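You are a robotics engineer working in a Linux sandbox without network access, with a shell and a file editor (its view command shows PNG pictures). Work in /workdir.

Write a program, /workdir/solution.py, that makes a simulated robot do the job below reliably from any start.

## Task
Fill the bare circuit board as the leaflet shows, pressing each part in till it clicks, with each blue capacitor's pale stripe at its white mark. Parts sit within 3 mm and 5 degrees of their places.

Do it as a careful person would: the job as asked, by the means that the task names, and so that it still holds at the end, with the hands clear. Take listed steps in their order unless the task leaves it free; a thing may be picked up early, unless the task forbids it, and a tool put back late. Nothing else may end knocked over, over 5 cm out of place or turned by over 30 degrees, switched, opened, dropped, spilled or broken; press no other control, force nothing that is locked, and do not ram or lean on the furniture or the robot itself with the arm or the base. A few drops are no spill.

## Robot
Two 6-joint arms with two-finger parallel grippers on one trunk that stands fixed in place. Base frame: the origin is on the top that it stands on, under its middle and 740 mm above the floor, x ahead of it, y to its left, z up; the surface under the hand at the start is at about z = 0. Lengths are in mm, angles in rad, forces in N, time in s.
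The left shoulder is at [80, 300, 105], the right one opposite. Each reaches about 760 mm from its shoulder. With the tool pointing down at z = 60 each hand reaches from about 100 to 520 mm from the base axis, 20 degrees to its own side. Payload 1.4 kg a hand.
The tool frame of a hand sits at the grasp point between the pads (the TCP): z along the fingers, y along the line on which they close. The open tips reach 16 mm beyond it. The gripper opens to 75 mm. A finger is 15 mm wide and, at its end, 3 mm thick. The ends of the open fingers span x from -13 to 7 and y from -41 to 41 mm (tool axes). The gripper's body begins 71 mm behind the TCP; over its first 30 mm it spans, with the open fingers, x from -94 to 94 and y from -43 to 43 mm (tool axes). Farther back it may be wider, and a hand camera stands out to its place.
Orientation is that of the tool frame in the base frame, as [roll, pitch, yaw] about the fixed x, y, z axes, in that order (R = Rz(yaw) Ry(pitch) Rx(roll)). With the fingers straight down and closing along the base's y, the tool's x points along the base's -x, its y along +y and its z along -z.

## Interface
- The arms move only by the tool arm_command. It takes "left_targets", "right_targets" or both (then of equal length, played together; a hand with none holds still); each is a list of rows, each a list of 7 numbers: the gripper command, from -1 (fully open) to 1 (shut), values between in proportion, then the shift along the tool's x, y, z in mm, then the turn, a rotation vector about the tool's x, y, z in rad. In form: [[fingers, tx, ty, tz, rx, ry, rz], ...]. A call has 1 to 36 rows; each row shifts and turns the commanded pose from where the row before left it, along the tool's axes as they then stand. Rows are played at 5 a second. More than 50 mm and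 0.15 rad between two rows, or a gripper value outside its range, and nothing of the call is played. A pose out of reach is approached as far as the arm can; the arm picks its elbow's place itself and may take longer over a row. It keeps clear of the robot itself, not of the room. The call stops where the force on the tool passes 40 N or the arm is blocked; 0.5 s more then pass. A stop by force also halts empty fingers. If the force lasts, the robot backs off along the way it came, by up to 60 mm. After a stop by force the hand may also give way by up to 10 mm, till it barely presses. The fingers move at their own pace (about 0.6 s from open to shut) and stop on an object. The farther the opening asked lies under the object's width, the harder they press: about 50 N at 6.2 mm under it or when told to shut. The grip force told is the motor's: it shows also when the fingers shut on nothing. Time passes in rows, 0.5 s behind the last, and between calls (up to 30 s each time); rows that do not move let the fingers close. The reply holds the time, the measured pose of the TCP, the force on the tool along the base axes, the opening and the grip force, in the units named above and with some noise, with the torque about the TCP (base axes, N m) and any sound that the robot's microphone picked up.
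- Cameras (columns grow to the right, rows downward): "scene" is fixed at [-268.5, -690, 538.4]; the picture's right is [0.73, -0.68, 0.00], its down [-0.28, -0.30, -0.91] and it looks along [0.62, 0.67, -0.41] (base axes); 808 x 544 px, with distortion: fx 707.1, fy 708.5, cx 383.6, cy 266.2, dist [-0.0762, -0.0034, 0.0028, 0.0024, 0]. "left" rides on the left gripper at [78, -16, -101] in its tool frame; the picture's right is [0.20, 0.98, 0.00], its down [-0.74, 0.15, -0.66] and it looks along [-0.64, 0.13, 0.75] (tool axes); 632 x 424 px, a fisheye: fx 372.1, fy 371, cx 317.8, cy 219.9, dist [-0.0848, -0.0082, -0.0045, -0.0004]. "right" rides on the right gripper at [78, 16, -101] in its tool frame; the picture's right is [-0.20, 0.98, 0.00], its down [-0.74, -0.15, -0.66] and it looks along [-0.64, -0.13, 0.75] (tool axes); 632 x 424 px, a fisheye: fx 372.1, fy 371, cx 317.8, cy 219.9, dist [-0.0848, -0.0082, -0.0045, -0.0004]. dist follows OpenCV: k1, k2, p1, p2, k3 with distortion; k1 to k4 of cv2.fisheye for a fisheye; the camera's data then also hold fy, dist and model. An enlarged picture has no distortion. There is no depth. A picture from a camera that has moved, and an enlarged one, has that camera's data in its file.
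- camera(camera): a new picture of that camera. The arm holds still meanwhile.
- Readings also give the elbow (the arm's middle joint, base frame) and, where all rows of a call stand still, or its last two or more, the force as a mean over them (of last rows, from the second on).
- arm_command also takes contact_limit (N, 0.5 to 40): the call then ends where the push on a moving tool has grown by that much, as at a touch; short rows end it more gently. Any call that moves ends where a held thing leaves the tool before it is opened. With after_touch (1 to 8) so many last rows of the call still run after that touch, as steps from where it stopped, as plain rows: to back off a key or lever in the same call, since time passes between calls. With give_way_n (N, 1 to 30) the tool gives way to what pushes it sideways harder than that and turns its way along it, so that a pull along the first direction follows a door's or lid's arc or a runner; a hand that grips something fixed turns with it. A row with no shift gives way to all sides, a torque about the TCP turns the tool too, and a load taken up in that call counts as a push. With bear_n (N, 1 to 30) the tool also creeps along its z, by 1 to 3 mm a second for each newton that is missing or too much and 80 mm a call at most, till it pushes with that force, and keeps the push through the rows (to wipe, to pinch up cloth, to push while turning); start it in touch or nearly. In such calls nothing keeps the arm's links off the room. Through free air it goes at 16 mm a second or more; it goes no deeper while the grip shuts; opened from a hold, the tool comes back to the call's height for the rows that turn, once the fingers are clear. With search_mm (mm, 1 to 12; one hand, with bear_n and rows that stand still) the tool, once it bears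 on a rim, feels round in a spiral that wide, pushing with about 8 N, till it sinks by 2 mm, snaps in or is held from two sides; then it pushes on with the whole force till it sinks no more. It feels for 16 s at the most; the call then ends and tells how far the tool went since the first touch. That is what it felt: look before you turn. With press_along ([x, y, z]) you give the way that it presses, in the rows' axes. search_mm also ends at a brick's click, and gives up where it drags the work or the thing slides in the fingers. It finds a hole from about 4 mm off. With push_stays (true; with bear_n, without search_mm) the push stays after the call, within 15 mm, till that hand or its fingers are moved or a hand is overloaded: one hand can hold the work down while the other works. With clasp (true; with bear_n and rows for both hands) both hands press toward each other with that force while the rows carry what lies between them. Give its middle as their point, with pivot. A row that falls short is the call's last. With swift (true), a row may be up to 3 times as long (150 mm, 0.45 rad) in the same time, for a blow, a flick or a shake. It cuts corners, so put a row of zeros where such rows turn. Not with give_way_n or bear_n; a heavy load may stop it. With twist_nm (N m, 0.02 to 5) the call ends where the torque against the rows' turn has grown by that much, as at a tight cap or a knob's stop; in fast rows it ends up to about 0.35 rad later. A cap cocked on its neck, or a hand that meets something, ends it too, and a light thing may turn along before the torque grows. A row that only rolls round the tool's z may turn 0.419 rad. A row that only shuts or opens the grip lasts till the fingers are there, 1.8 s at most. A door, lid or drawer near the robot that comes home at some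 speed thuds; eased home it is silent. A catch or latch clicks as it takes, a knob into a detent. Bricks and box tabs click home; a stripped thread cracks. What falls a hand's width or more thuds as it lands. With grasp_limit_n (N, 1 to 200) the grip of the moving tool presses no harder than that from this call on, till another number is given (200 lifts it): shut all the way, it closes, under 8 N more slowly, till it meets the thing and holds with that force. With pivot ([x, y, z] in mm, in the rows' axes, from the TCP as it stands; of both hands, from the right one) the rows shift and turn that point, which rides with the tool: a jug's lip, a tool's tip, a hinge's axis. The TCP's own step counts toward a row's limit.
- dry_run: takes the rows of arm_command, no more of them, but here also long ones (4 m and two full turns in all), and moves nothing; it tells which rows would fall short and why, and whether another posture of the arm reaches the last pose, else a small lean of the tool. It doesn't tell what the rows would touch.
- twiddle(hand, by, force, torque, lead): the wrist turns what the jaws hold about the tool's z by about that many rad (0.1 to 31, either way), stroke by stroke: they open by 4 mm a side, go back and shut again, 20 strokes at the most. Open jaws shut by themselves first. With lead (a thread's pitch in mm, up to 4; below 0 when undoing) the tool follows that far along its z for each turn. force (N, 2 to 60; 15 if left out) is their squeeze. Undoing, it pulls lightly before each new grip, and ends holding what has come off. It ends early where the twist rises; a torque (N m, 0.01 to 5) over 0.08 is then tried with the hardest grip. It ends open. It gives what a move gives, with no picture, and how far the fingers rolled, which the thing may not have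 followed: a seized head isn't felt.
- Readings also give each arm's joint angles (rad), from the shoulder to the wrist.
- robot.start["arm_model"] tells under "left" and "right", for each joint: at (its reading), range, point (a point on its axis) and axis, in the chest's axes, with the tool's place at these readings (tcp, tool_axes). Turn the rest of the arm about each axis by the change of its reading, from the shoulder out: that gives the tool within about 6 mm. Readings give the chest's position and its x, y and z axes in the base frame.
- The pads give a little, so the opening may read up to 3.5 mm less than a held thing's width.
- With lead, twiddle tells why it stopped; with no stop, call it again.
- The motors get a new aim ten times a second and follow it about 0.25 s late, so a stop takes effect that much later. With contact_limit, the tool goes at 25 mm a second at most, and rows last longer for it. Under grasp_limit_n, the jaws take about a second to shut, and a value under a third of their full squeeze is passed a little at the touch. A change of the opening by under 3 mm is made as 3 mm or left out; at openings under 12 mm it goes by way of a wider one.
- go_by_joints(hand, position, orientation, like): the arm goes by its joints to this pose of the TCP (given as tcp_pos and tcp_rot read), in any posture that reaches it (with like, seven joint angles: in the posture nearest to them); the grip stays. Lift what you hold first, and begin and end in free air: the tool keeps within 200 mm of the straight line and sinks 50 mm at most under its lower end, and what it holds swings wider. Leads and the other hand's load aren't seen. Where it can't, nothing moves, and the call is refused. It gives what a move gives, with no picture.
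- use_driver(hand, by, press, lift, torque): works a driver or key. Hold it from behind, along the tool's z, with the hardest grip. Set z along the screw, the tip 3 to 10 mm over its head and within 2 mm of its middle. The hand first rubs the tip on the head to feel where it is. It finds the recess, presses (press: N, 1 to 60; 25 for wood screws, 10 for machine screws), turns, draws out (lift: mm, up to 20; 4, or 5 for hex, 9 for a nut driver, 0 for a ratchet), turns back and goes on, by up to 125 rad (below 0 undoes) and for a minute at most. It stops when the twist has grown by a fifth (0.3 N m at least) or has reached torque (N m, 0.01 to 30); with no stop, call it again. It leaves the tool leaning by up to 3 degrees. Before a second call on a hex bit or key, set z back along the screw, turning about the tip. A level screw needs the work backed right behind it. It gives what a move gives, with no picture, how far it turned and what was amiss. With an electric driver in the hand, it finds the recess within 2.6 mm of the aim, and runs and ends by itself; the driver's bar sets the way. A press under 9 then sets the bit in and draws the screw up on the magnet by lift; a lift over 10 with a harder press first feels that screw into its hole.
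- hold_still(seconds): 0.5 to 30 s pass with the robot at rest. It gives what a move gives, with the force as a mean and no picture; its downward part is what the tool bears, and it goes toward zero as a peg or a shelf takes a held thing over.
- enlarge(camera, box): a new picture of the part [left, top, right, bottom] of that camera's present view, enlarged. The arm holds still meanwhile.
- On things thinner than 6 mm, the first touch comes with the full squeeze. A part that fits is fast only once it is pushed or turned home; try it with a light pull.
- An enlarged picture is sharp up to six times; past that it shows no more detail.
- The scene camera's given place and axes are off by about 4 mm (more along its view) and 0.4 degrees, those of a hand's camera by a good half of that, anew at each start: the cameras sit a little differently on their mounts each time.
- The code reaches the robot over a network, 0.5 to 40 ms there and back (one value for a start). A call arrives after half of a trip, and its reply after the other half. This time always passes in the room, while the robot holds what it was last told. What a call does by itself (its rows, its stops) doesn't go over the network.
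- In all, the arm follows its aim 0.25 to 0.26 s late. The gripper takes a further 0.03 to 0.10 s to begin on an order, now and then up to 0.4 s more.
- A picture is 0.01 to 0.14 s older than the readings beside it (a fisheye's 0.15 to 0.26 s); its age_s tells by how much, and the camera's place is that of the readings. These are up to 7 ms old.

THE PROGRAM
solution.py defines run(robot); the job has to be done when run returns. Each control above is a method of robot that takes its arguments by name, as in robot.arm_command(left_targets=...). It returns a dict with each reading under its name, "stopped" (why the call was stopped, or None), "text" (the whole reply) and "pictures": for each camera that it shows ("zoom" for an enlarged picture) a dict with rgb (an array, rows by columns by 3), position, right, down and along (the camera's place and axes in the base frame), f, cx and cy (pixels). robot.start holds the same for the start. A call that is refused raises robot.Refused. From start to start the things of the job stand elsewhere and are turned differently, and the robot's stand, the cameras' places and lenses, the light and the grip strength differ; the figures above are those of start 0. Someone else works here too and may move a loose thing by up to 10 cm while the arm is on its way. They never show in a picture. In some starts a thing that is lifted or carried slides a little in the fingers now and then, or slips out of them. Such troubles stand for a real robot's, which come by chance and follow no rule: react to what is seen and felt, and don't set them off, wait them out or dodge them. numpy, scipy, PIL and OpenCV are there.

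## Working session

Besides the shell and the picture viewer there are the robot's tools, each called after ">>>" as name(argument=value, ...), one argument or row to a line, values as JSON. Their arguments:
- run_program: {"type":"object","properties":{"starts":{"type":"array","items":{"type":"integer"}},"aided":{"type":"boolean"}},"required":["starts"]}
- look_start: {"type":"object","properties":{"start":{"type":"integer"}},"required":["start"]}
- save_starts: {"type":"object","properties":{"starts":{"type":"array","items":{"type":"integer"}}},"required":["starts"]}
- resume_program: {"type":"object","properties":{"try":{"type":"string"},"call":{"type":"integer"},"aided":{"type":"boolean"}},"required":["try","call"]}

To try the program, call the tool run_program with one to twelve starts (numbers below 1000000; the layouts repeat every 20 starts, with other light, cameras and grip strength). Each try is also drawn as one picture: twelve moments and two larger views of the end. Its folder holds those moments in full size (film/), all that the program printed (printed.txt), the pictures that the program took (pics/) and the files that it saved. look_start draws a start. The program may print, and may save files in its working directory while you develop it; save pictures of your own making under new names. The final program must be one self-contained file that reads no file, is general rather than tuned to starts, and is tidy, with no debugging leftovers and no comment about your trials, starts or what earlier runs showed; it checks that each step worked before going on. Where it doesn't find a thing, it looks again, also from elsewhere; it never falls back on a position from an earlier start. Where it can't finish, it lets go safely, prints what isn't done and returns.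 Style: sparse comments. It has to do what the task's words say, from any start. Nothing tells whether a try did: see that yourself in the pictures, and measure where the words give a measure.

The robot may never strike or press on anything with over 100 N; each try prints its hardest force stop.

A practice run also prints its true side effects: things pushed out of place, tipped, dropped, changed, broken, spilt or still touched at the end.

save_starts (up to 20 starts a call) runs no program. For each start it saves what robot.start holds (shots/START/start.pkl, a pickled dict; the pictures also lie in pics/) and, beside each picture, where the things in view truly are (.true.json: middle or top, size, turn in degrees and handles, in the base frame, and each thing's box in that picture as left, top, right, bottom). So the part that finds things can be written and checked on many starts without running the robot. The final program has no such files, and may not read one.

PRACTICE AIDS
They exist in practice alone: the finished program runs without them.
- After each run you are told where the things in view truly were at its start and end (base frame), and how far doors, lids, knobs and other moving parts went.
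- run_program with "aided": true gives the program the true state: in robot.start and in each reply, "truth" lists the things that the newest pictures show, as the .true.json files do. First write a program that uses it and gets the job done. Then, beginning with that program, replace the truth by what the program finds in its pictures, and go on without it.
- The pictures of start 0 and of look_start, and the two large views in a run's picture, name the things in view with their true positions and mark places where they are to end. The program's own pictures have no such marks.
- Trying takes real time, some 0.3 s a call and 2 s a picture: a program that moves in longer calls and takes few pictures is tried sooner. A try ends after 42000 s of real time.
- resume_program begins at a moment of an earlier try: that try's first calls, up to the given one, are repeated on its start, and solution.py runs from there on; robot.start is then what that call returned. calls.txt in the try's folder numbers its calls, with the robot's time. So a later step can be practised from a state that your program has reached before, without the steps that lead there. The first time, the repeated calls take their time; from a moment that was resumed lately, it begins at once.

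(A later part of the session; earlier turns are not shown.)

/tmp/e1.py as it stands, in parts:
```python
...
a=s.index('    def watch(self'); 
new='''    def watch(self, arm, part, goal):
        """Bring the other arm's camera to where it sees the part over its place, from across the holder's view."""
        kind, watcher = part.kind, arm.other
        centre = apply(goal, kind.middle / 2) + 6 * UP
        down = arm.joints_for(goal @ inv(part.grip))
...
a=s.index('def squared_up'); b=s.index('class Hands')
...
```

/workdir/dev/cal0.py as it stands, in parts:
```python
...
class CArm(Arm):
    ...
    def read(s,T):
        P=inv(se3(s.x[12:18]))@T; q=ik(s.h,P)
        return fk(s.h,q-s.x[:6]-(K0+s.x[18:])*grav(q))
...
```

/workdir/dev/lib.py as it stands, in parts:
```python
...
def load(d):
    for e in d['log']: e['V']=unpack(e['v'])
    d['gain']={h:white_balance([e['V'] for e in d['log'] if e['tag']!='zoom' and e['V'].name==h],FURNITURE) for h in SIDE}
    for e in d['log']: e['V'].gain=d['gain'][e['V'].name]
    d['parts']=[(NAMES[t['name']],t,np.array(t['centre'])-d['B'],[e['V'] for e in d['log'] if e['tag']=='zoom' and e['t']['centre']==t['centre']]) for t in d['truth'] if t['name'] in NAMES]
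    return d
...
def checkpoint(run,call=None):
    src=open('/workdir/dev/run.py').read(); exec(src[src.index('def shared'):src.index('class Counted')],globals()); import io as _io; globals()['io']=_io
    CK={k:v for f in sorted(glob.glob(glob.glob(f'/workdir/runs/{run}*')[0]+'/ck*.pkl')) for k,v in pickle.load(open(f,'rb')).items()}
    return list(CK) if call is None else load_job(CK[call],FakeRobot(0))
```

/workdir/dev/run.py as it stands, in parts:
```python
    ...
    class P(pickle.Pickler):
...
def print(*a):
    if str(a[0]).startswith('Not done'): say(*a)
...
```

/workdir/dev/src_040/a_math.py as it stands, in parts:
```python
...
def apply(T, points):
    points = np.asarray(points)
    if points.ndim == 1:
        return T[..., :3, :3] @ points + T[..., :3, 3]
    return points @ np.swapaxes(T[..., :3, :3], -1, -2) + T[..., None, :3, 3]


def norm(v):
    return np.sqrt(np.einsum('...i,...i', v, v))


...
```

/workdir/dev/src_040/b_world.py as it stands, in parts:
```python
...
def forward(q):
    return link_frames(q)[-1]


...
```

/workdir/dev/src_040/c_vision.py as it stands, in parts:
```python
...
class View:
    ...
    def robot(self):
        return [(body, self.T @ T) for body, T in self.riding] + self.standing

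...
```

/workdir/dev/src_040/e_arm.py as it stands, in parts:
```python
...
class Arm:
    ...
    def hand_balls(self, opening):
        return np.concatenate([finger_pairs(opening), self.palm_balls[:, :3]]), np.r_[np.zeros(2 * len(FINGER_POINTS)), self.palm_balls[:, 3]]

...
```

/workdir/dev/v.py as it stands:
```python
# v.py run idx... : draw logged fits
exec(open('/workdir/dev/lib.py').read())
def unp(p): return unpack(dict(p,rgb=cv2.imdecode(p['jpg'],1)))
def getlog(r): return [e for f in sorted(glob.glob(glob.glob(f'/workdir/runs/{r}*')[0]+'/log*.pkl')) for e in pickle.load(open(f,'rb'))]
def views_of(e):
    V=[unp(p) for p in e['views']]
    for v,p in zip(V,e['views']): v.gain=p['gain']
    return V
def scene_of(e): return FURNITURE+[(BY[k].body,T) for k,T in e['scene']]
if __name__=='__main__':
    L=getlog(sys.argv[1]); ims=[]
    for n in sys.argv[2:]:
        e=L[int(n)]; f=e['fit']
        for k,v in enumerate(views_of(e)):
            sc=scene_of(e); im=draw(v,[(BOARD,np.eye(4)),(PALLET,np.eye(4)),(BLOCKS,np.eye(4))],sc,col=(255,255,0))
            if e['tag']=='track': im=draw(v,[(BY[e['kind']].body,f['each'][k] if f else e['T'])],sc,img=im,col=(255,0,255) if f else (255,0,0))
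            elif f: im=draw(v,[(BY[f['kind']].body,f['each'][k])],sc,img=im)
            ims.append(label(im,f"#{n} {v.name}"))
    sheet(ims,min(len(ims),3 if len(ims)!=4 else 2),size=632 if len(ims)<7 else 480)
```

>>> run_program(
  starts=[161,162,163,164,165,166],
  aided=true,
)

```text
start 161: the program ran to its end; ended at 1759 s after 952 calls; force stops 0; side effects: none; picture: runs/040_start161/film.png
truly, at the start (base frame, mm): cartridge fuse middle [188.0, -53.0, 20.0], turned -143.0 degrees; red header middle [297.0, 52.0, 20.0], turned -162.0 degrees; film capacitor middle [395.0, 202.0, 21.0], turned 65.0 degrees; film capacitor middle [271.0, -387.0, 13.0], turned -9.0 degrees; power relay middle [222.0, -134.0, 28.0], turned -91.0 degrees; cement resistor middle [365.0, 169.0, 20.0], turned -153.0 degrees; cement resistor middle [399.0, 239.0, 12.0], turned 5.0 degrees; finned rectifier middle [232.0, -189.0, 24.0], turned -17.0 degrees; ring choke middle [236.0, 14.0, 25.0], turned -71.0 degrees; electrolytic capacitor middle [438.0, 160.0, 45.0], turned -90.0 degrees; electrolytic capacitor middle [466.0, 36.0, 31.0], turned 104.0 degrees; electrolytic capacitor middle [438.0, -230.0, 45.0], turned -90.0 degrees; electrolytic capacitor middle [473.0, -325.0, 31.0], turned -2.0 degrees; bare board middle [353.0, -70.0, 38.0], turned -90.0 degrees; board kit pallet middle [443.0, -70.0, 20.0], turned -90.0 degrees; leaflet middle [614.0, -70.0, 148.0], turned -90.0 degrees
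truly, at the end (base frame, mm): cartridge fuse middle [307.0, -82.0, 42.0], turned -90.0 degrees; white header middle [307.0, 8.0, 37.0], turned 90.0 degrees; red header middle [307.0, -154.0, 37.0], turned -91.0 degrees; film capacitor middle [349.0, -89.0, 41.0], turned -90.0 degrees; film capacitor middle [349.0, -48.0, 41.0], turned 90.0 degrees; power relay middle [349.0, -2.0, 41.0], turned -90.0 degrees; cement resistor middle [307.0, -21.0, 43.0], turned -90.0 degrees; cement resistor middle [307.0, -44.0, 43.0], turned 90.0 degrees; finned rectifier middle [308.0, -126.0, 47.0], turned -90.0 degrees; ring choke middle [349.0, -134.0, 49.0], turned 90.0 degrees; electrolytic capacitor middle [394.0, -7.0, 56.0], turned -90.0 degrees; electrolytic capacitor middle [394.0, -133.0, 56.0], turned -90.0 degrees; electrolytic capacitor middle [394.0, -91.0, 56.0], turned -90.0 degrees; electrolytic capacitor middle [394.0, -49.0, 56.0], turned -90.0 degrees; bare board middle [353.0, -70.0, 38.0], turned -90.0 degrees; leaflet middle [614.0, -70.0, 148.0], turned -90.0 degrees
14 seated 952 calls 279 s cpu

start 162: the program ran to its end; ended at 2287 s after 1280 calls; force stops 0; side effects: none; picture: runs/040_start162/film.png
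truly, at the start (base frame, mm): cartridge fuse middle [414.0, -446.0, 5.0], turned -150.0 degrees; white header middle [468.0, 193.0, 10.0], turned 174.0 degrees; red header middle [573.0, -393.0, 20.0], turned 179.0 degrees; film capacitor middle [345.0, 124.0, 21.0], turned 127.0 degrees; film capacitor middle [323.0, -331.0, 21.0], turned 12.0 degrees; power relay middle [279.0, 5.0, 28.0], turned -65.0 degrees; cement resistor middle [535.0, 33.0, 20.0], turned 84.0 degrees; cement resistor middle [204.0, 158.0, 7.0], turned 10.0 degrees; finned rectifier middle [244.0, -268.0, 23.0], turned 142.0 degrees; ring choke middle [301.0, -170.0, 25.0], turned 50.0 degrees; electrolytic capacitor middle [436.0, 142.0, 31.0], turned 72.0 degrees; electrolytic capacitor middle [505.0, 76.0, 31.0], turned 106.0 degrees; electrolytic capacitor middle [537.0, -281.0, 31.0], turned 20.0 degrees; electrolytic capacitor middle [488.0, -398.0, 31.0], turned 5.0 degrees; bare board middle [403.0, -120.0, 38.0], turned -90.0 degrees; board kit pallet middle [493.0, -120.0, 20.0], turned -90.0 degrees
truly, at the end (base frame, mm): cartridge fuse middle [357.0, -132.0, 42.0], turned -90.0 degrees; white header middle [357.0, -42.0, 37.0], turned 90.0 degrees; red header middle [357.0, -204.0, 37.0], turned -90.0 degrees; film capacitor middle [399.0, -98.0, 41.0], turned -90.0 degrees; film capacitor middle [399.0, -138.0, 41.0], turned -90.0 degrees; power relay middle [398.0, -52.0, 41.0], turned -90.0 degrees; cement resistor middle [357.0, -94.0, 43.0], turned 90.0 degrees; cement resistor middle [357.0, -70.0, 43.0], turned 90.0 degrees; finned rectifier middle [358.0, -176.0, 47.0], turned -90.0 degrees; ring choke middle [399.0, -184.0, 49.0], turned -90.0 degrees; electrolytic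 capacitor middle [443.0, -99.0, 56.0], turned -90.0 degrees; electrolytic capacitor middle [443.0, -183.0, 56.0], turned -90.0 degrees; electrolytic capacitor middle [443.0, -141.0, 56.0], turned -90.0 degrees; electrolytic capacitor middle [443.0, -57.0, 56.0], turned -90.0 degrees; bare board middle [403.0, -120.0, 38.0], turned -90.0 degrees; board kit pallet middle [493.0, -120.0, 20.0], turned -90.0 degrees
14 seated 1280 calls 390 s cpu

start 163: the program ran to its end; ended at 2424 s after 1251 calls; force stops 0; side effects: none; picture: runs/040_start163/film.png
truly, at the start (base frame, mm): cartridge fuse middle [250.0, -303.0, 20.0], turned 29.0 degrees; white header middle [405.0, 199.0, 22.0], turned 84.0 degrees; red header middle [345.0, 144.0, 20.0], turned 107.0 degrees; film capacitor middle [378.0, 110.0, 21.0], turned -97.0 degrees; film capacitor middle [427.0, -257.0, 21.0], turned -56.0 degrees; power relay middle [401.0, 300.0, 14.0], turned -16.0 degrees; cement resistor middle [553.0, 275.0, 20.0], turned 172.0 degrees; cement resistor middle [588.0, 211.0, 20.0], turned 103.0 degrees; finned rectifier middle [506.0, -41.0, 23.0], turned 136.0 degrees; ring choke middle [471.0, -313.0, 25.0], turned -58.0 degrees; electrolytic capacitor middle [443.0, 125.0, 31.0], turned -169.0 degrees; electrolytic capacitor middle [501.0, 29.0, 31.0], turned 87.0 degrees; electrolytic capacitor middle [447.0, -197.0, 31.0], turned 48.0 degrees; electrolytic capacitor middle [575.0, -274.0, 31.0], turned 94.0 degrees; bare board middle [403.0, -20.0, 38.0], turned -90.0 degrees; board kit pallet middle [493.0, -20.0, 20.0], turned -90.0 degrees
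truly, at the end (base frame, mm): cartridge fuse middle [357.0, -32.0, 42.0], turned 90.0 degrees; white header middle [357.0, 58.0, 37.0], turned 89.0 degrees; red header middle [357.0, -104.0, 37.0], turned -90.0 degrees; film capacitor middle [399.0, -38.0, 41.0], turned 90.0 degrees; film capacitor middle [399.0, 2.0, 41.0], turned 90.0 degrees; power relay middle [399.0, 48.0, 41.0], turned -90.0 degrees; cement resistor middle [357.0, 30.0, 43.0], turned 90.0 degrees; cement resistor middle [357.0, 6.0, 43.0], turned -90.0 degrees; finned rectifier middle [359.0, -76.0, 47.0], turned -90.0 degrees; ring choke middle [399.0, -84.0, 49.0], turned -90.0 degrees; electrolytic capacitor middle [444.0, -41.0, 56.0], turned -90.0 degrees; electrolytic capacitor middle [444.0, -83.0, 56.0], turned -90.0 degrees; electrolytic capacitor middle [445.0, 43.0, 56.0], turned -90.0 degrees; electrolytic capacitor middle [445.0, 1.0, 56.0], turned -90.0 degrees; bare board middle [403.0, -20.0, 38.0], turned -90.0 degrees; board kit pallet middle [493.0, -20.0, 20.0], turned -90.0 degrees
14 seated 1251 calls 431 s cpu

start 164: the program ran to its end; ended at 1365 s after 654 calls; force stops 0; side effects: none; picture: runs/040_start164/film.png
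truly, at the start (base frame, mm): cartridge fuse middle [289.0, -92.0, 20.0], turned 139.0 degrees; white header middle [251.0, 86.0, 20.0], turned 0.0 degrees; red header middle [217.0, -148.0, 20.0], turned 112.0 degrees; film capacitor middle [440.0, 170.0, 21.0], turned -13.0 degrees; film capacitor middle [353.0, -257.0, 21.0], turned -19.0 degrees; power relay middle [545.0, 250.0, 28.0], turned -159.0 degrees; cement resistor middle [517.0, 29.0, 20.0], turned -124.0 degrees; cement resistor middle [534.0, 295.0, 5.0], turned -77.0 degrees; finned rectifier middle [201.0, -300.0, 16.0], turned -134.0 degrees; ring choke middle [485.0, -153.0, 28.0], turned -72.0 degrees; electrolytic capacitor middle [535.0, 199.0, 31.0], turned -83.0 degrees; electrolytic capacitor middle [486.0, 111.0, 30.0], turned -99.0 degrees; electrolytic capacitor middle [523.0, -93.0, 31.0], turned -64.0 degrees; electrolytic capacitor middle [470.0, -217.0, 30.0], turned 144.0 degrees; bare board middle [403.0, -20.0, 38.0], turned -90.0 degrees; board kit pallet middle [493.0, -20.0, 20.0], turned -90.0 degrees
truly, at the end (base frame, mm): cartridge fuse middle [357.0, -32.0, 42.0], turned -90.0 degrees; white header middle [357.0, 58.0, 37.0], turned -90.0 degrees; red header middle [357.0, -104.0, 37.0], turned -90.0 degrees; film capacitor middle [399.0, -38.0, 41.0], turned 90.0 degrees; film capacitor middle [399.0, 2.0, 41.0], turned -90.0 degrees; power relay middle [399.0, 48.0, 41.0], turned -90.0 degrees; cement resistor middle [357.0, 30.0, 43.0], turned 90.0 degrees; cement resistor middle [357.0, 6.0, 43.0], turned -90.0 degrees; finned rectifier middle [201.0, -300.0, 16.0], turned -134.0 degrees; ring choke middle [485.0, -153.0, 28.0], turned -72.0 degrees; electrolytic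 capacitor middle [535.0, 199.0, 31.0], turned -83.0 degrees; electrolytic capacitor middle [486.0, 111.0, 30.0], turned -99.0 degrees; electrolytic capacitor middle [523.0, -93.0, 31.0], turned -64.0 degrees; electrolytic capacitor middle [470.0, -217.0, 30.0], turned 144.0 degrees; bare board middle [403.0, -20.0, 38.0], turned -90.0 degrees; board kit pallet middle [493.0, -20.0, 20.0], turned -90.0 degrees
8 seated 654 calls 254 s cpu

start 165: the program ran to its end; ended at 2213 s after 1290 calls; force stops 0; side effects: none; picture: runs/040_start165/film.png
truly, at the start (base frame, mm): cartridge fuse middle [486.0, -225.0, 20.0], turned -123.0 degrees; white header middle [192.0, 131.0, 20.0], turned 174.0 degrees; red header middle [300.0, 2.0, 20.0], turned -58.0 degrees; film capacitor middle [288.0, 132.0, 21.0], turned -164.0 degrees; film capacitor middle [321.0, -391.0, 21.0], turned -167.0 degrees; power relay middle [254.0, 63.0, 28.0], turned 23.0 degrees; cement resistor middle [373.0, 106.0, 20.0], turned -155.0 degrees; cement resistor middle [207.0, -72.0, 20.0], turned -144.0 degrees; finned rectifier middle [237.0, -162.0, 23.0], turned 42.0 degrees; ring choke middle [270.0, -353.0, 27.0], turned 171.0 degrees; electrolytic capacitor middle [426.0, 67.0, 30.0], turned 99.0 degrees; electrolytic capacitor middle [382.0, 4.0, 30.0], turned -6.0 degrees; electrolytic capacitor middle [376.0, -347.0, 30.0], turned 41.0 degrees; electrolytic capacitor middle [456.0, -391.0, 31.0], turned -50.0 degrees; bare board middle [353.0, -120.0, 38.0], turned -90.0 degrees; board kit pallet middle [443.0, -120.0, 20.0], turned -90.0 degrees
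truly, at the end (base frame, mm): cartridge fuse middle [307.0, -132.0, 42.0], turned 90.0 degrees; white header middle [307.0, -42.0, 37.0], turned 90.0 degrees; red header middle [307.0, -204.0, 37.0], turned -90.0 degrees; film capacitor middle [349.0, -98.0, 41.0], turned 90.0 degrees; film capacitor middle [349.0, -138.0, 41.0], turned 90.0 degrees; power relay middle [349.0, -52.0, 41.0], turned -90.0 degrees; cement resistor middle [307.0, -94.0, 43.0], turned 90.0 degrees; cement resistor middle [307.0, -70.0, 44.0], turned -90.0 degrees; finned rectifier middle [308.0, -176.0, 47.0], turned -90.0 degrees; ring choke middle [349.0, -184.0, 49.0], turned -90.0 degrees; electrolytic capacitor middle [393.0, -141.0, 56.0], turned -90.0 degrees; electrolytic capacitor middle [394.0, -57.0, 56.0], turned -90.0 degrees; electrolytic capacitor middle [393.0, -183.0, 56.0], turned -90.0 degrees; electrolytic capacitor middle [394.0, -99.0, 56.0], turned -90.0 degrees; bare board middle [353.0, -120.0, 38.0], turned -90.0 degrees; leaflet middle [614.0, -120.0, 148.0], turned -90.0 degrees
14 seated 1290 calls 296 s cpu

start 166: the program ran to its end; ended at 1906 s after 1031 calls; force stops 0; side effects: none; picture: runs/040_start166/film.png
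truly, at the start (base frame, mm): cartridge fuse middle [468.0, -18.0, 20.0], turned -68.0 degrees; white header middle [446.0, 118.0, 20.0], turned 22.0 degrees; red header middle [318.0, -200.0, 20.0], turned 17.0 degrees; film capacitor middle [296.0, 255.0, 21.0], turned -18.0 degrees; film capacitor middle [382.0, -168.0, 21.0], turned 136.0 degrees; power relay middle [407.0, 182.0, 28.0], turned -84.0 degrees; cement resistor middle [150.0, -77.0, 7.0], turned 157.0 degrees; cement resistor middle [194.0, -29.0, 20.0], turned 97.0 degrees; finned rectifier middle [225.0, 110.0, 23.0], turned -103.0 degrees; ring choke middle [453.0, -268.0, 24.0], turned -113.0 degrees; electrolytic capacitor middle [380.0, 280.0, 31.0], turned 140.0 degrees; electrolytic capacitor middle [486.0, 173.0, 31.0], turned -21.0 degrees; electrolytic capacitor middle [439.0, -169.0, 30.0], turned -74.0 degrees; electrolytic capacitor middle [410.0, -251.0, 31.0], turned 2.0 degrees; bare board middle [353.0, 30.0, 38.0], turned -90.0 degrees; board kit pallet middle [443.0, 30.0, 20.0], turned -90.0 degrees
truly, at the end (base frame, mm): cartridge fuse middle [307.0, 19.0, 42.0], turned 90.0 degrees; white header middle [307.0, 108.0, 37.0], turned 90.0 degrees; red header middle [307.0, -54.0, 37.0], turned -89.0 degrees; film capacitor middle [349.0, 12.0, 41.0], turned 90.0 degrees; film capacitor middle [349.0, 52.0, 41.0], turned 90.0 degrees; power relay middle [349.0, 98.0, 42.0], turned -90.0 degrees; cement resistor middle [307.0, 56.0, 43.0], turned 90.0 degrees; cement resistor middle [307.0, 80.0, 43.0], turned -90.0 degrees; finned rectifier middle [309.0, -26.0, 47.0], turned -90.0 degrees; ring choke middle [349.0, -34.0, 49.0], turned -90.0 degrees; electrolytic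 capacitor middle [395.0, 9.0, 56.0], turned -90.0 degrees; electrolytic capacitor middle [394.0, -33.0, 56.0], turned -90.0 degrees; electrolytic capacitor middle [394.0, 51.0, 56.0], turned -90.0 degrees; electrolytic capacitor middle [394.0, 93.0, 56.0], turned -90.0 degrees; bare board middle [353.0, 30.0, 38.0], turned -90.0 degrees; leaflet middle [614.0, 30.0, 148.0], turned -90.0 degrees
14 seated 1031 calls 269 s cpu
```

```bash
cd /workdir; ls runs | tail -8; python dev/sum.py 040 1; tail -30 runs/040_start164/trace.txt | cut -c1-250
```

```text
039_start140
039_start153
040_start161
040_start162
040_start163
040_start164
040_start165
040_start166
040_start161
  634 capacitor: pick inse..p5.8s.p5.9s.p5.6^^s.p5.6s.p5.6s.^^s.s. snap19
040_start162
  238 red header: NOPLAN pick hand put_ pick hand inse.. snap3
  433 film capacitor: pick hand inse..s.s.^^.s.s.^^.p3.7 snap4
  700 resistor: NOPLAN pick hand NOPLAN NOPLAN [729 there is no way to handle the resistor] set_ put_ pick hand inse...s.s.^^s. snap4
  948 capacitor: pick hand [965 the capacitor has shifted in the fingers] hand inse.p4.3 snap4
040_start163
  562 resistor: NOPLAN pick hand NOPLAN put_ pick hand inse..p4.4 snap4
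  647 resistor: NOPLAN pick hand NOPLAN NOPLAN [677 there is no way to handle the resistor] set_ put_ pick hand inse..p4.7 snap4
  846 capacitor: pick [864 the right hand did not get hold of the capacitor] find2 pick hand inse..p4.6 snap4
   find pick hand inse.s.s.^^.s.p4.4 snap4
040_start164
  503 resistor: pick put_ pick hand inse..^ [569 the resistor has shifted in the fingers] inse..p3.5 snap3
  595 rectifier: NOPLAN NOPLAN pick [597 the right arm could not reach] [598 the right arm could not reach] [599 the right arm could not reach] [599 the right arm has no free way] NOPLAN NOPLAN pick [604 the right arm could not reach] [605 the right arm could not reach] [606 the right arm could not reach] [606 the right arm has no free way] NOPLAN NOPLAN pick [611 the right arm could not reach] [612 the right arm could not reach] [613 the right arm could not reach] [613 the right arm has no free way] NOPLAN NOPLAN pick [618 the right arm could not reach] [619 the right arm could not reach] [620 the right arm could not reach] [620 the right arm has no free way] [623 the right arm could not reach] NOPLAN NOPLAN pick [624 the right arm could not reach] [625 the right arm could not reach] [626 the right arm could not reach] [626 the right arm has no free way] NOPLAN NOPLAN pick [631 the right arm could not reach] [632 the right arm could not reach] [633 the right arm could not reach] [633 the right arm has no free way] NOPLAN NOPLAN pick [638 the right arm could not reach] [639 the right arm could not reach] [640 the right arm could not reach] [640 the right arm has no free way] NOPLAN NOPLAN pick [645 the right arm could not reach] [646 the right arm could not reach] [647 the right arm could not reach] [647 the right arm has no free way] NOPLAN NOPLAN pick [652 the right arm could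 not reach] [653 the right arm could not reach] [654 the right arm could not reach]
040_start165
  520 resistor: pick hand [534 the left arm stopped: stopped in row 25 (left hand): the held thing le] find2 pick hand inse..s.s.^^s.s. snap3
  798 capacitor: pick hand [832 the right hand did not get hold of the capacitor] hand [859 the right hand did not get hold of the capacitor] hand [884 the right hand did not get hold of the capacitor] set_ put_ pick hand inse..p3.4 snap4
  1028 capacitor: pick hand [1048 the capacitor has shifted in the fingers] hand inse..p4.1 snap4
  1091 capacitor: pick put_ pick hand inse..s.s.^^.s.s.^^s.s.s..p3.4 snap4
040_start166
  726 capacitor: pick [729 the capacitor is not where it was] find2 pick hand inse..p4.3 snap5
  791 capacitor: pick hand inse.s.p5.1s.^^s.p5.9s.p5.6s.p5.7^^.s.p5.1 snap16
640 SETBACK the right arm has no free way
640  recover t=1323
641    width left 15.0 15.1
642    OFF right [-12.3 -36.7  -9.4  25.6  11.4  11.3]
642    width right 38.0 38.2
644 plan rectifier 0 None 0s
644 plan rectifier 0.7 None 5s
644 plan rectifier 1.4 r>put 16.7 5s
644  pick t=1330
645    ! right None ["right hand out of reach, approached as far as the arm can: row 11 (row 11: the arm would meet the robot's body; short by 5.0 mm and 0.017 rad)"]
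645 SETBACK the right arm could not reach
646    ! right None ["right hand out of reach, approached as far as the arm can: row 1 (row 1: the arm would meet the robot's body; short by 24.0 mm and 0.07 rad)"]
646 SETBACK the right arm could not reach
647    ! right None ["right hand out of reach, approached as far as the arm can: row 1 (row 1: the arm would meet the robot's body; short by 24.0 mm and 0.07 rad)"]
647 SETBACK the right arm could not reach
647 SETBACK the right arm has no free way
647  recover t=1345
648    width left 15.0 15.1
649    width right 38.0 38.2
650    OFF right [  2.9 -35.3   7.5  21.3  -0.7  -1.1]
651 plan rectifier 0 None 0s
651 plan rectifier 0.7 None 4s
651 plan rectifier 1.4 r>put 18.7 7s
651  pick t=1352
652    ! right None ["right hand out of reach, approached as far as the arm can: row 2 (row 2: the arm would meet the robot's body; short by 18.0 mm and 0.017 rad)"]
652 SETBACK the right arm could not reach
653    ! right None ["right hand out of reach, approached as far as the arm can: row 1 (row 1: the arm would meet the robot's body; short by 26.0 mm and 0.035 rad)"]
653 SETBACK the right arm could not reach
654    ! right None ["right hand out of reach, approached as far as the arm can: row 1 (row 1: the arm would meet the robot's body; short by 25.0 mm and 0.035 rad)"]
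654 SETBACK the right arm could not reach
```

```bash
cd /workdir && grep -n "plan rectifier" -A6 runs/035_start104/trace.txt runs/02*_start44/trace.txt | cut -c1-200 | head -40; awk '$1>=594 && $1<=626' runs/040_start164/trace.txt | grep -v "width\|SETBACK\|recover" | cut -c1-220; grep "inspect.*rect" runs/040_start164/trace.txt runs/035_start104/trace.txt; sed -n 135,228p src/b_world.py
```

```text
runs/035_start104/trace.txt:332:652 plan rectifier 0 None 0s
runs/035_start104/trace.txt:333:652 plan rectifier 0.7 l>put 3.3 3s
runs/035_start104/trace.txt-334-652  pick t=1334
runs/035_start104/trace.txt-335-654    fit #101 e0.66 c0.77 [-0.5  0.6  0.   0.3  0.1  0.3]
runs/035_start104/trace.txt-336-663    settle 3.0->2.4 in 8
runs/035_start104/trace.txt-337-668    settle 3.3->1.0 in 4
runs/035_start104/trace.txt-338-669    width left 0.0 36.6
runs/035_start104/trace.txt-339-671    fit #102 e0.64 c0.74 [ 0.5  0.9  0.6 -0.  -0.5  0.2]
runs/035_start104/trace.txt:340:671 plan rectifier 0.7 l>put 1.0 1s
runs/035_start104/trace.txt-341-671  put_down t=1359
runs/035_start104/trace.txt-342-677    settle 1.9->1.5 in 3
runs/035_start104/trace.txt-343-679    width left 45.6 45.6
runs/035_start104/trace.txt-344-681    fit #103 e0.72 c0.78 [-0.   0.   0.2  0.2  0.4 -0.3]
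runs/035_start104/trace.txt:345:681 plan rectifier 0 lr 1.7 0s
runs/035_start104/trace.txt-346-681  pick t=1379
runs/035_start104/trace.txt-347-683    fit #104 e0.67 c0.74 [ 0.2  0.1  0.5  0.7  0.2 -0.1]
runs/035_start104/trace.txt-348-688    settle 2.0->0.7 in 4
runs/035_start104/trace.txt-349-692    settle 2.3->0.5 in 3
runs/035_start104/trace.txt-350-693    width left 0.0 29.2
runs/035_start104/trace.txt-351-695    fit #105 e0.65 c0.68 [ 0.  -0.2  0.2 -0.  -0.5 -0.1]
runs/035_start104/trace.txt:352:695 plan rectifier 0.7 lr 1.4 0s
runs/035_start104/trace.txt-353-695  hand_over t=1398
runs/035_start104/trace.txt-354-699    fit #106 e0.66 c0.36 [ 0.1 -0.7 -0.6  0.  -0.2  0.2] [-0.  -0.1 -0.  -0.1  0.   0.2]
runs/035_start104/trace.txt-355-703    settle 1.2->0.3 in 3
runs/035_start104/trace.txt-356-706    settle 1.3->0.4 in 2
runs/035_start104/trace.txt-357-707    width right 0.0 9.0
runs/035_start104/trace.txt-358-708    width left 38.2 38.2
--
runs/035_start104/trace.txt:360:711 plan rectifier 0.7 r 0.1 0s
runs/035_start104/trace.txt-361-711  insert t=1427
runs/035_start104/trace.txt-362-714    sight #108 right [ 0.2 -0.4  0.4 -0.   0.1  0.1] [ 0.2 -0.4  0.4]
runs/035_start104/trace.txt-363-716    sight #109 left [ 0.  -0.7 -0.4  0.1  0.  -0. ] [ 0.  -0.6 -0.4]
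runs/035_start104/trace.txt-364-719    fit #110 e0.58 c0.28 [-0.  -0.6  0.6  0.9 -0.1 -0.2] [ 0.  -0.7  0.5  0.9 -0.1 -0.2]
runs/035_start104/trace.txt-365-719   peck [-0.9  1.1  7.8] [-0.9  1.1  8. ] [-0.9  1.1  7.5] [ 1.2 -0.2  0. ]  2 T(-46.0 -55.0 55.0) tilt 1
runs/035_start104/trace.txt-366-722    fit #111 e0.59 c0.25 [ 0.1 -0.   0.   0.1 -0.1  0.3] [ 0.2 -0.1 -0.   0.1 -0.1  0.3]
595 plan rectifier 0 None 0s
595 plan rectifier 0.7 None 4s
595 plan rectifier 1.4 rl 4.3 1s
595  pick t=1210
597    ! right None ["right hand out of reach, approached as far as the arm can: row 29 (row 29: the arm would meet the robot's body; short by 18.0 mm and 0.052 rad)"]
598    ! right None ["right hand out of reach, approached as far as the arm can: row 1 (row 1: the arm would meet the robot's body; short by 22.0 mm and 0.052 rad)"]
599    ! right None ["right hand out of reach, approached as far as the arm can: row 1 (row 1: the arm would meet the robot's body; short by 22.0 mm and 0.052 rad)"]
603 plan rectifier 0 None 0s
603 plan rectifier 0.7 None 5s
603 plan rectifier 1.4 rl 6.3 1s
603  pick t=1235
604    ! right None ["right hand out of reach, approached as far as the arm can: row 2 (row 2: the arm would meet the robot's body; short by 19.0 mm and 0.017 rad)"]
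605    ! right None ["right hand out of reach, approached as far as the arm can: row 1 (row 1: the arm would meet the robot's body; short by 23.0 mm and 0.017 rad)"]
606    ! right None ["right hand out of reach, approached as far as the arm can: row 1 (row 1: the arm would meet the robot's body; short by 24.0 mm and 0.017 rad)"]
610 plan rectifier 0 None 0s
610 plan rectifier 0.7 None 5s
610 plan rectifier 1.4 r>put 6.7 1s
610  pick t=1250
611    ! right None ["right hand out of reach, approached as far as the arm can: row 2 (row 2: the arm would meet the robot's body; short by 18.0 mm and 0.0 rad)"]
612    ! right None ["right hand out of reach, approached as far as the arm can: row 1 (row 1: the arm would meet the robot's body; short by 28.0 mm and 0.0 rad)"]
613    ! right None ["right hand out of reach, approached as far as the arm can: row 1 (row 1: the arm would meet the robot's body; short by 28.0 mm and 0.0 rad)"]
617 plan rectifier 0 None 0s
617 plan rectifier 0.7 None 4s
617 plan rectifier 1.4 r>put 8.7 2s
617  pick t=1266
618    ! right None ["right hand out of reach, approached as far as the arm can: row 10 (row 10: the arm would meet the robot's body; short by 19.0 mm and 0.052 rad)"]
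619    ! right None ["right hand out of reach, approached as far as the arm can: row 1 (row 1: the arm would meet the robot's body; short by 29.0 mm and 0.07 rad)"]
620    ! right None ["right hand out of reach, approached as far as the arm can: row 1 (row 1: the arm would meet the robot's body; short by 30.0 mm and 0.07 rad)"]
623    ! right None ["right hand out of reach, approached as far as the arm can: row 1 (row 1: the arm would meet the robot's body; short by 7.0 mm and 0.017 rad)"]
623 plan rectifier 0 None 0s
623 plan rectifier 0.7 None 4s
623 plan rectifier 1.4 r>put 10.7 2s
623  pick t=1280
624    ! right None ["right hand out of reach, approached as far as the arm can: row 1 (row 1: the arm would meet the robot's body; short by 31.0 mm and 0.07 rad)"]
625    ! right None ["right hand out of reach, approached as far as the arm can: row 1 (row 1: the arm would meet the robot's body; short by 29.0 mm and 0.07 rad)"]
626    ! right None ["right hand out of reach, approached as far as the arm can: row 1 (row 1: the arm would meet the robot's body; short by 28.0 mm and 0.07 rad)"]
runs/040_start164/trace.txt:120  inspect #5 [-207. -283.   12.] rectifier q1.01 lead224 n3
runs/035_start104/trace.txt:120  inspect #5 [-207. -280.   12.] rectifier q0.95 lead203 n3


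def link_frames(q):
    """Shoulder, upper arm, forearm, wrist and tool frames, from the arm's foot."""
    q = np.moveaxis(q, -1, 0)
    shoulder = turn(Z, q[0]) @ shift(20)
    upper = shoulder @ turn(Y, q[1])
    fore = upper @ shift(z=264) @ turn(Y, q[2] - np.pi / 2)
    wrist = fore @ shift(245, 0, 60) @ turn(Y, q[3] - np.pi / 2)
    tool = wrist @ shift(z=-74) @ turn(X, q[4]) @ turn(Z, q[5]) @ FLIP @ shift(*WRIST_TO_TCP)
    return shoulder, upper, fore, wrist, tool


def forward(q):
    return link_frames(q)[-1]


def backward(T):
    """Joint angles for tool poses given from the arm's foot; nan where out of reach."""
    x, y, z = np.moveaxis(apply(T, -WRIST_TO_TCP), -1, 0)
    swing = np.arctan2(y, x)
    M = turn(Z, -swing) @ T @ FLIP
    pitch = np.arctan2(M[..., 0, 2], M[..., 2, 2])
    r, z = np.hypot(x, y) - 20 + 74 * np.sin(pitch), z + 74 * np.cos(pitch)
    span = np.hypot(r, z)
    cosine = (264 ** 2 + span ** 2 - 245 ** 2 - 60 ** 2) / (2 * 264 * span)
    lift = np.arctan2(r, z) - np.arccos(np.where(np.abs(cosine) < 1, cosine, np.nan))
    fore = np.arctan2(264 * np.cos(lift) - z, r - 264 * np.sin(lift)) + np.arctan2(60, 245)
    return np.stack([swing, lift, fore - lift + np.pi / 2, pitch - fore + np.pi / 2,
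                     np.arcsin(np.clip(-M[..., 1, 2], -1, 1)), np.arctan2(M[..., 1, 0], M[..., 1, 1])], -1)


def jacobian(q, point=np.zeros(3)):
    """Motion of a point of the tool, and the tool's turn, for each joint."""
    T = forward(q)
    return twist_at(apply(T, point), forward(q + 1e-5 * np.eye(6)) @ inv(T)).T / 1e-5


@np.errstate(invalid='ignore')
def joint_rates(q, twist):
    """The joints' changes for a small motion of the tool about the arm's foot; the arm's plane is the complex plane."""
    swing, lift, elbow, wrist, lean, _ = np.moveaxis(q, -1, 0)
    pitch = np.exp(-1j * (lift + elbow + wrist - np.pi))
    upper, fore, hand = 264j * np.exp(-1j * lift), (245j - 60) * np.exp(-1j * (lift + elbow)), -74j * pitch
    centre = 20 + upper + fore + hand
    move, spin = ((twist[..., k] + 1j * twist[..., k + 1]) * np.exp(-1j * swing) for k in (0, 3))
    yaw = (spin.real * centre.imag - move.imag) / centre.real
    tilt = (spin.real + 1j * yaw) / pitch
    roll = tilt.imag / np.cos(lean)
    nod = spin.imag + np.sin(lean) * roll
    rest = 1j * move.real - twist[..., Z] + spin.imag * centre - nod * hand
    first, second = (rest / fore).imag / (upper / fore).imag, (rest / upper).imag / (fore / upper).imag
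    return np.stack([twist[..., 5] - yaw, first, second - first, nod - second, tilt.real, roll], -1)


def slack(q):
    return np.nan_to_num(np.minimum(q - LOW, HIGH - q).min(-1), nan=-9)


def finger_section(z):
    zs, backs, thicknesses = np.array(FINGER_SECTIONS)[::-1].T
    return np.interp(z, zs, backs), np.interp(z, zs, thicknesses)


def finger_points():
    points = []
    for z, step in ((16, 2.5), (14, 20), (12, 6), (10, 20), (7.5, 6), (5, 30), (2, 7), (-2, 30), (-7, 8), (-14, 9), (-24, 12), (-36, 16),
                    (-46, 20), (-56, 25)):
        back, thickness = finger_section(z)
        points += [(x, y, z) for x in np.linspace(back, 6.5, int((6.5 - back) / step) + 2) for y in (0, thickness)]
    return np.array(points)


FINGER = Body([Solid([(x, y, z) for z, back, thickness in pair for x in (back, 6.5) for y in (0, thickness)], 'robot')
               for pair in zip(FINGER_SECTIONS, FINGER_SECTIONS[1:])])
FINGERS = {1: FINGER, -1: Body([Solid(s.corners * [1, -1, 1], 'robot') for s in FINGER.solids])}
FINGER_POINTS = finger_points()
RAILS = Body([box((-99, 8), 98, (-92, -70), 'robot')])
LINKS = [Body([box(84, 84, (-105, 45), 'robot')]), Body([box(80, 84, (0, 305), 'robot')]),
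         Body([box((-42, 285), 76, (0, 100), 'robot')]), Body([box((-42, 78), 76, (-108, 40), 'robot')])]
LINK_BALLS = [np.zeros((0, 3)), grid([0], [0], [80, 140, 200, 264]), grid([0, 60, 120, 180, 245], [0], [55]),
              grid([0, 40], [0], [-74, -30])]


def palm(camera):
    """The gripper's body with its camera, as solids and as balls."""
    lens = camera[:3, 3] - 10 * camera[:3, 2]
    strut = np.linspace((-16, lens[Y] / 2, -122), lens + (0, 0, -8), 7)
    body = Body([*RAILS.solids, lathe([(31, -170), (31, -90)], 'robot', shift(-44), 10),
                 Solid(np.concatenate([grid(*[(-7, 7)] * 3) + end for end in strut[[0, -1]]]), 'robot'),
                 Solid(apply(camera, grid((-17, 17), (-17, 17), (-30, -1))), 'robot')])
    balls = [(*p, 13) for p in grid(np.linspace(-89, -2, 6), np.linspace(-39, 39, 5), [-81])]
    balls += [(-44, 0, z, 34) for z in (-105, -135)] + [(*p, 10) for p in strut] + [(*lens, 25)]
    return body, np.array(balls)
```

```bash
cd /workdir && ls dev; cat > dev/balk3.py <<'E'
__name__='x'; exec(open('/workdir/dev/v.py').read())
np.set_printoptions(precision=2,suppress=True,linewidth=200)
job=checkpoint('040_start164',595); A={a.name:a for a in job.arms}
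B=[]
for d in sorted(glob.glob('/workdir/runs/0[34]*')):
    if not os.path.exists(d+'/moves.pkl') or not os.path.exists(d+'/trace.txt'): continue
    calls=[int(l.split()[0]) for l in open(d+'/trace.txt') if "robot's body" in l]
    if not calls: continue
    M={m[0]:m for m in pickle.load(open(d+'/moves.pkl','rb'))}
    print(d[-12:],calls,[c for c in calls if c in M])
print(open('/workdir/runs/040_start164/calls.txt').read().split('\n')[594:603])
E
python dev/balk3.py | cut -c1-900
```

```text
_cfg.py
anch.py
anch2.py
anchortest.py
aniso.py
aniso2.py
balk.py
balk2.py
balk3.py
base0.py
berth.py
bias.py
board0.py
board_only.py
cal0.py
caldata.pkl
caldata.py
calmod.py
cam0.py
cands.py
cands2.py
chk.py
chokebase.py
chokeland.py
chokesearch.py
choketest.py
chokeview.py
closed.py
collect.py
det.py
dims.py
dist.py
drift.py
e10.py
e2.py
e3.py
e4.py
e5.py
e6.py
e7.py
e8.py
e9.py
fade.py
fade2.py
fade3.py
fade4.py
fitall.py
fits.pkl
flex.py
fric.py
furn.py
k0.py
lib.py
lift1.py
mid.py
miss.py
mk.sh
nearplan.py
offs.py
offs2.py
offs3.py
offs4.py
pecks.py
plantest.py
presses.py
probeanchor.py
recal.py
recrate.py
refit.py
reinspect.py
relayview.py
rerun.py
resid.py
rises.py
run.py
seatbias.py
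shape.py
show.py
sight.pkl
soft.py
src_029
src_030
src_035
src_036
src_037
src_040
sub.py
sum.py
survey.py
t.py
t1.py
tex.py
v.py
wander.py
watchtest.py
watchtest2.py
watchtest3.py
x1.py
z.py
036_start113 [213] []
036_start118 [543, 544, 545, 550, 551, 552, 557, 558, 559, 564, 565, 566, 571, 572, 573, 578, 579, 580, 585, 586, 587, 592, 593, 594, 599, 600, 601, 606] []
039_start153 [189] []
040_start164 [597, 598, 599, 604, 605, 606, 611, 612, 613, 618, 619, 620, 623, 624, 625, 626, 631, 632, 633, 638, 639, 640, 645, 646, 647, 652, 653, 654] []
['595 1210.4 s arm_command', '596 1219.7 s arm_command', '597 1226.4 s arm_command', '598 1227.2 s arm_command', '599 1227.9 s arm_command', '600 1229.5 s arm_command', '601 1231.0 s arm_command', '602 1232.9 s arm_command', '603 1234.9 s arm_command']
```

View /workdir/runs/040_start164/film.png

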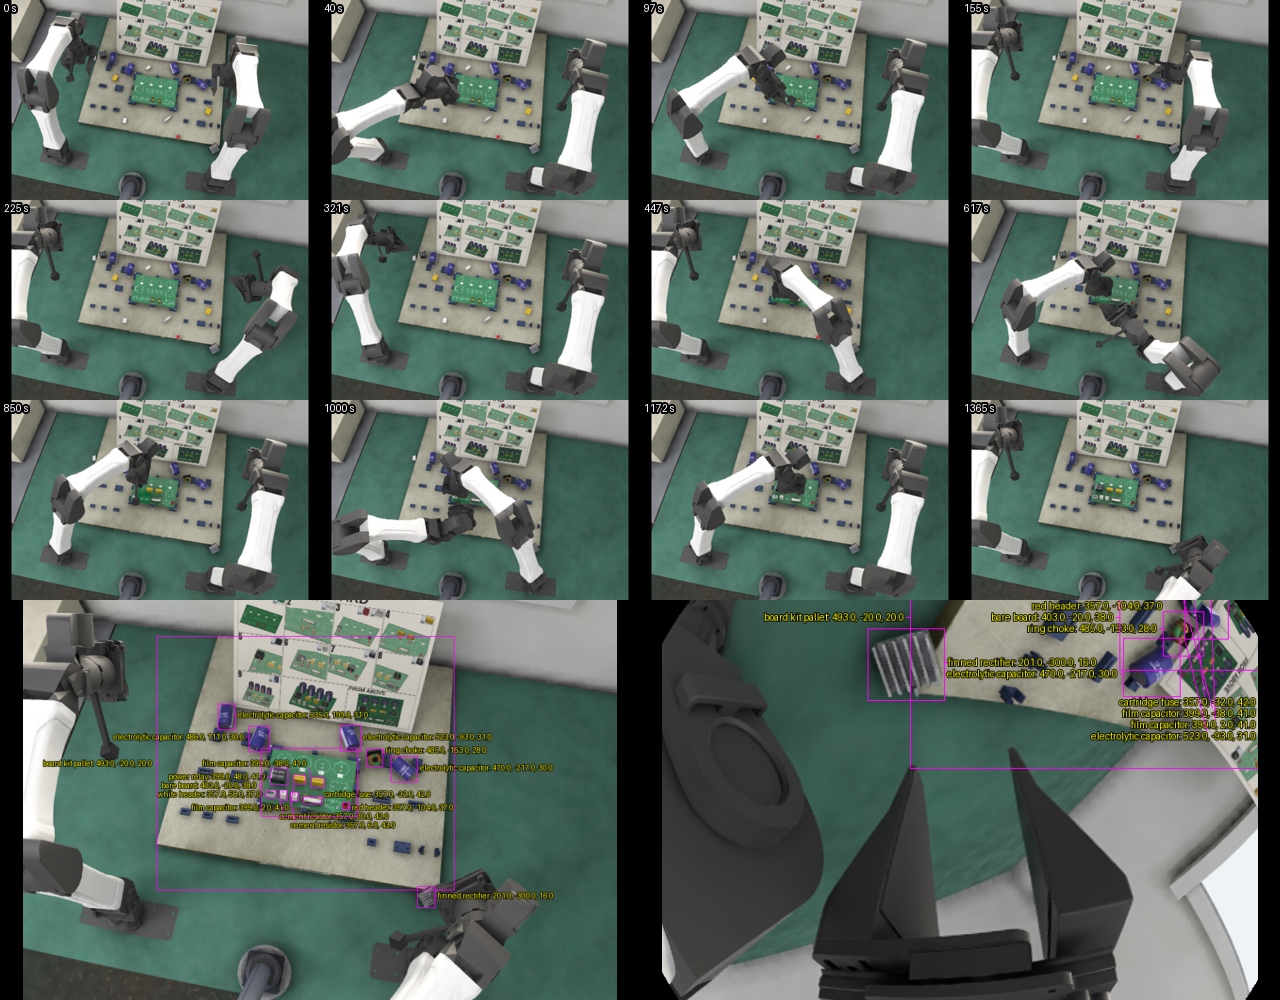

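```bash
cd /workdir && cat > dev/balk3.py <<'E'
__name__='x'; exec(open('/workdir/dev/v.py').read())
np.set_printoptions(precision=2,suppress=True,linewidth=200)
job=checkpoint('040_start164',595); A={a.name:a for a in job.arms}
def desc(arm,q):
    T=forward(q); pts,r=arm.hand_balls(38); P=apply(T,pts); out=''
    for top in (-45,0,45):
        d=np.hypot(norm(P[:,:2]),np.maximum(P[:,2]-top,0))-r; i=d.argmin(); out+=f' top{top}: {d[i]:.0f} #{i-len(pts)} {P[i].round()}'
    return out
for run in ('036_start113','039_start153','040_start164'):
    d='/workdir/runs/'+run
    calls=[int(l.split()[0]) for l in open(d+'/trace.txt') if "robot's body" in l]
    hand=[l.split()[2] for l in open(d+'/trace.txt') if "robot's body" in l][0]
    M=pickle.load(open(d+'/moves.pkl','rb'))
    for c in calls:
        if c+1 in calls: continue
        m=[m for m in M if c<m[0]<=c+2 and m[1]==hand]
        if m: print(run,c,m[0][-1],m[0][2][-1],desc(A[hand],m[0][2][-1]))
ok=[]
for d in sorted(glob.glob('/workdir/runs/0[34]*')):
    if not os.path.exists(d+'/moves.pkl') or '040_start164' in d: continue
    for m in pickle.load(open(d+'/moves.pkl','rb')):
        arm=A[m[1]]; pts,r=arm.hand_balls(20); P=apply(forward(m[2]),pts)
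        dd=(np.hypot(norm(P[...,:2]),np.maximum(P[...,2]+45,0))-r); k,i=np.unravel_index(dd.argmin(),dd.shape)
        if dd.min()<105: ok.append((round(dd.min()),d[-12:],m[0],i-len(pts),P[k,i].round().tolist(),m[-1]))
seen=set()
for o in sorted(ok):
    if (o[1],o[3]) not in seen: print(o); seen.add((o[1],o[3]))
print(A['right'].palm_balls[-10:], A['right'].stand, job.robot.start['arm_model']['right'] if 'arm_model' in job.robot.start else 0)
E
python dev/balk3.py | cut -c1-900 | head -70
```

```text
036_start113 213 set_opening [-1.39  0.63  1.41  0.67 -0.41 -0.73]  top-45: 368 #-1 [ 112. -376.  -31.] top0: 367 #-1 [ 112. -376.  -31.] top45: 367 #-1 [ 112. -376.  -31.]
039_start153 189 set_opening [ 0.94 -0.49  2.61  0.97 -0.08 -1.5 ]  top-45: 99 #-20 [50. 93. -5.] top0: 92 #-20 [50. 93. -5.] top45: 92 #-20 [50. 93. -5.]
040_start164 599 set_opening [-0.54 -1.07  2.65  0.99  0.3  -0.5 ]  top-45: 85 #-15 [ 69. -27.  19.] top0: 64 #-15 [ 69. -27.  19.] top45: 62 #-15 [ 69. -27.  19.]
040_start164 606 set_opening [-0.53 -1.04  2.56  1.1   0.29 -0.5 ]  top-45: 96 #-41 [ 71. -18.  16.] top0: 65 #-15 [ 63. -24.  41.] top45: 54 #-15 [ 63. -24.  41.]
040_start164 613 set_opening [-0.53 -1.02  2.51  1.15  0.29 -0.48]  top-45: 98 #-41 [ 66. -17.  25.] top0: 67 #-15 [ 58. -23.  50.] top45: 50 #-15 [ 58. -23.  50.]
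040_start164 620 set_opening [-0.49 -1.13  2.58  1.05  0.31 -0.55]  top-45: 98 #-15 [ 66. -19.  42.] top0: 67 #-15 [ 66. -19.  42.] top45: 56 #-15 [ 66. -19.  42.]
040_start164 626 set_opening [-0.5  -1.13  2.58  1.07  0.31 -0.54]  top-45: 96 #-15 [ 63. -18.  41.] top0: 65 #-15 [ 63. -18.  41.] top45: 53 #-15 [ 63. -18.  41.]
040_start164 633 set_opening [-0.53 -1.07  2.54  1.12  0.3  -0.49]  top-45: 96 #-41 [ 69. -16.  21.] top0: 65 #-15 [ 60. -22.  45.] top45: 51 #-15 [ 60. -22.  45.]
040_start164 640 set_opening [-0.55 -1.35  2.62  1.02  0.29 -0.45]  top-45: 93 #-1 [36. 79. 34.] top0: 63 #-15 [ 58. -26.  41.] top45: 51 #-15 [ 58. -26.  41.]
040_start164 647 set_opening [-0.53 -1.06  2.64  0.98  0.26 -0.53]  top-45: 88 #-15 [ 70. -30.  21.] top0: 66 #-15 [ 70. -30.  21.] top45: 63 #-15 [ 70. -30.  21.]
(73, '039_start140', 651, np.int64(-1), [98.0, -12.0, -64.0], 'follow')
(74, '030_start100', 571, np.int64(-1), [95.0, -26.0, -35.0], 'follow')
(81, '037_start135', 697, np.int64(-15), [85.0, 23.0, -11.0], 'settle')
(82, '040_start162', 848, np.int64(-40), [81.0, -37.0, -10.0], 'follow')
(87, '037_start138', 189, np.int64(-35), [72.0, -53.0, -1.0], 'follow')
(98, '037_start133', 177, np.int64(-20), [56.0, 89.0, -9.0], 'settle')
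(98, '040_start161', 332, np.int64(-1), [102.0, -51.0, 1.0], 'settle')
(99, '030_start101', 332, np.int64(-1), [104.0, -52.0, -0.0], 'follow')
(99, '036_start118', 492, np.int64(-1), [77.0, 94.0, -19.0], 'settle')
(99, '039_start153', 188, np.int64(-20), [50.0, 93.0, -5.0], 'follow')
(100, '040_start162', 1038, np.int64(-1), [-26.0, -122.0, -30.0], 'follow')
(103, '036_start113', 846, np.int64(-1), [88.0, -62.0, 23.0], 'follow')
[[ -44.      0.   -105.     34.  ]
 [ -44.      0.   -135.     34.  ]
 [ -16.      8.96 -122.     10.  ]
 [   0.76   10.45 -120.95   10.  ]
 [  17.52   11.94 -119.89   10.  ]
 [  34.28   13.43 -118.84   10.  ]
 [  51.04   14.93 -117.78   10.  ]
 [  67.8    16.42 -116.73   10.  ]
 [  84.56   17.91 -115.67   10.  ]
 [  84.56   17.91 -107.67   25.  ]] [[   1.      0.      0.   -343.6 ]
 [   0.      1.      0.   -277.45]
 [   0.      0.      1.    105.  ]
 [   0.      0.      0.      1.  ]] {'at': [0.00768, 0.45361, 0.0, 1.28805, 1.42279, 1.56434, 0.00593], 'range': [[-2.58309, 3.01942], [-1.53589, 2.05949], [0.0, 0.0], [0.03491, 3.05433], [-1.53589, 1.53589], [0.03491, 3.10669], [-2.05949, 2.05949]], 'point': [[60.0, -300.0, -40.9], [80.0, -299.8, 0.0], [80.0, -299.8, 0.0], [195.7, -298.9, 237.3], [447.3, -297.0, 254.8], [485.1, -296.8, 180.0], [444.8, -296.9, 145.6]], 'axis': [[0.0, 0.0, 1.0], [-0.0076, 1.0, 0.0], [0.0, 0.0, 0.0], [-0.0076, 1.0, 0.0], [-0.0076, 1.0, 0.0], [-0.9997, -0.0076, 0.0228], [-0.0229, 0.0062, -0.9997]], 'slides': [False, False, False, False, False, False, False], 'tcp': [397.8, -296.1, 15.6], 'tool_axes': [[-0.9997, -0.0017, 0.0229], [-0.0015, 1.0, 0.0063], [-0.0229, 0.0062, -0.9997]]}
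```

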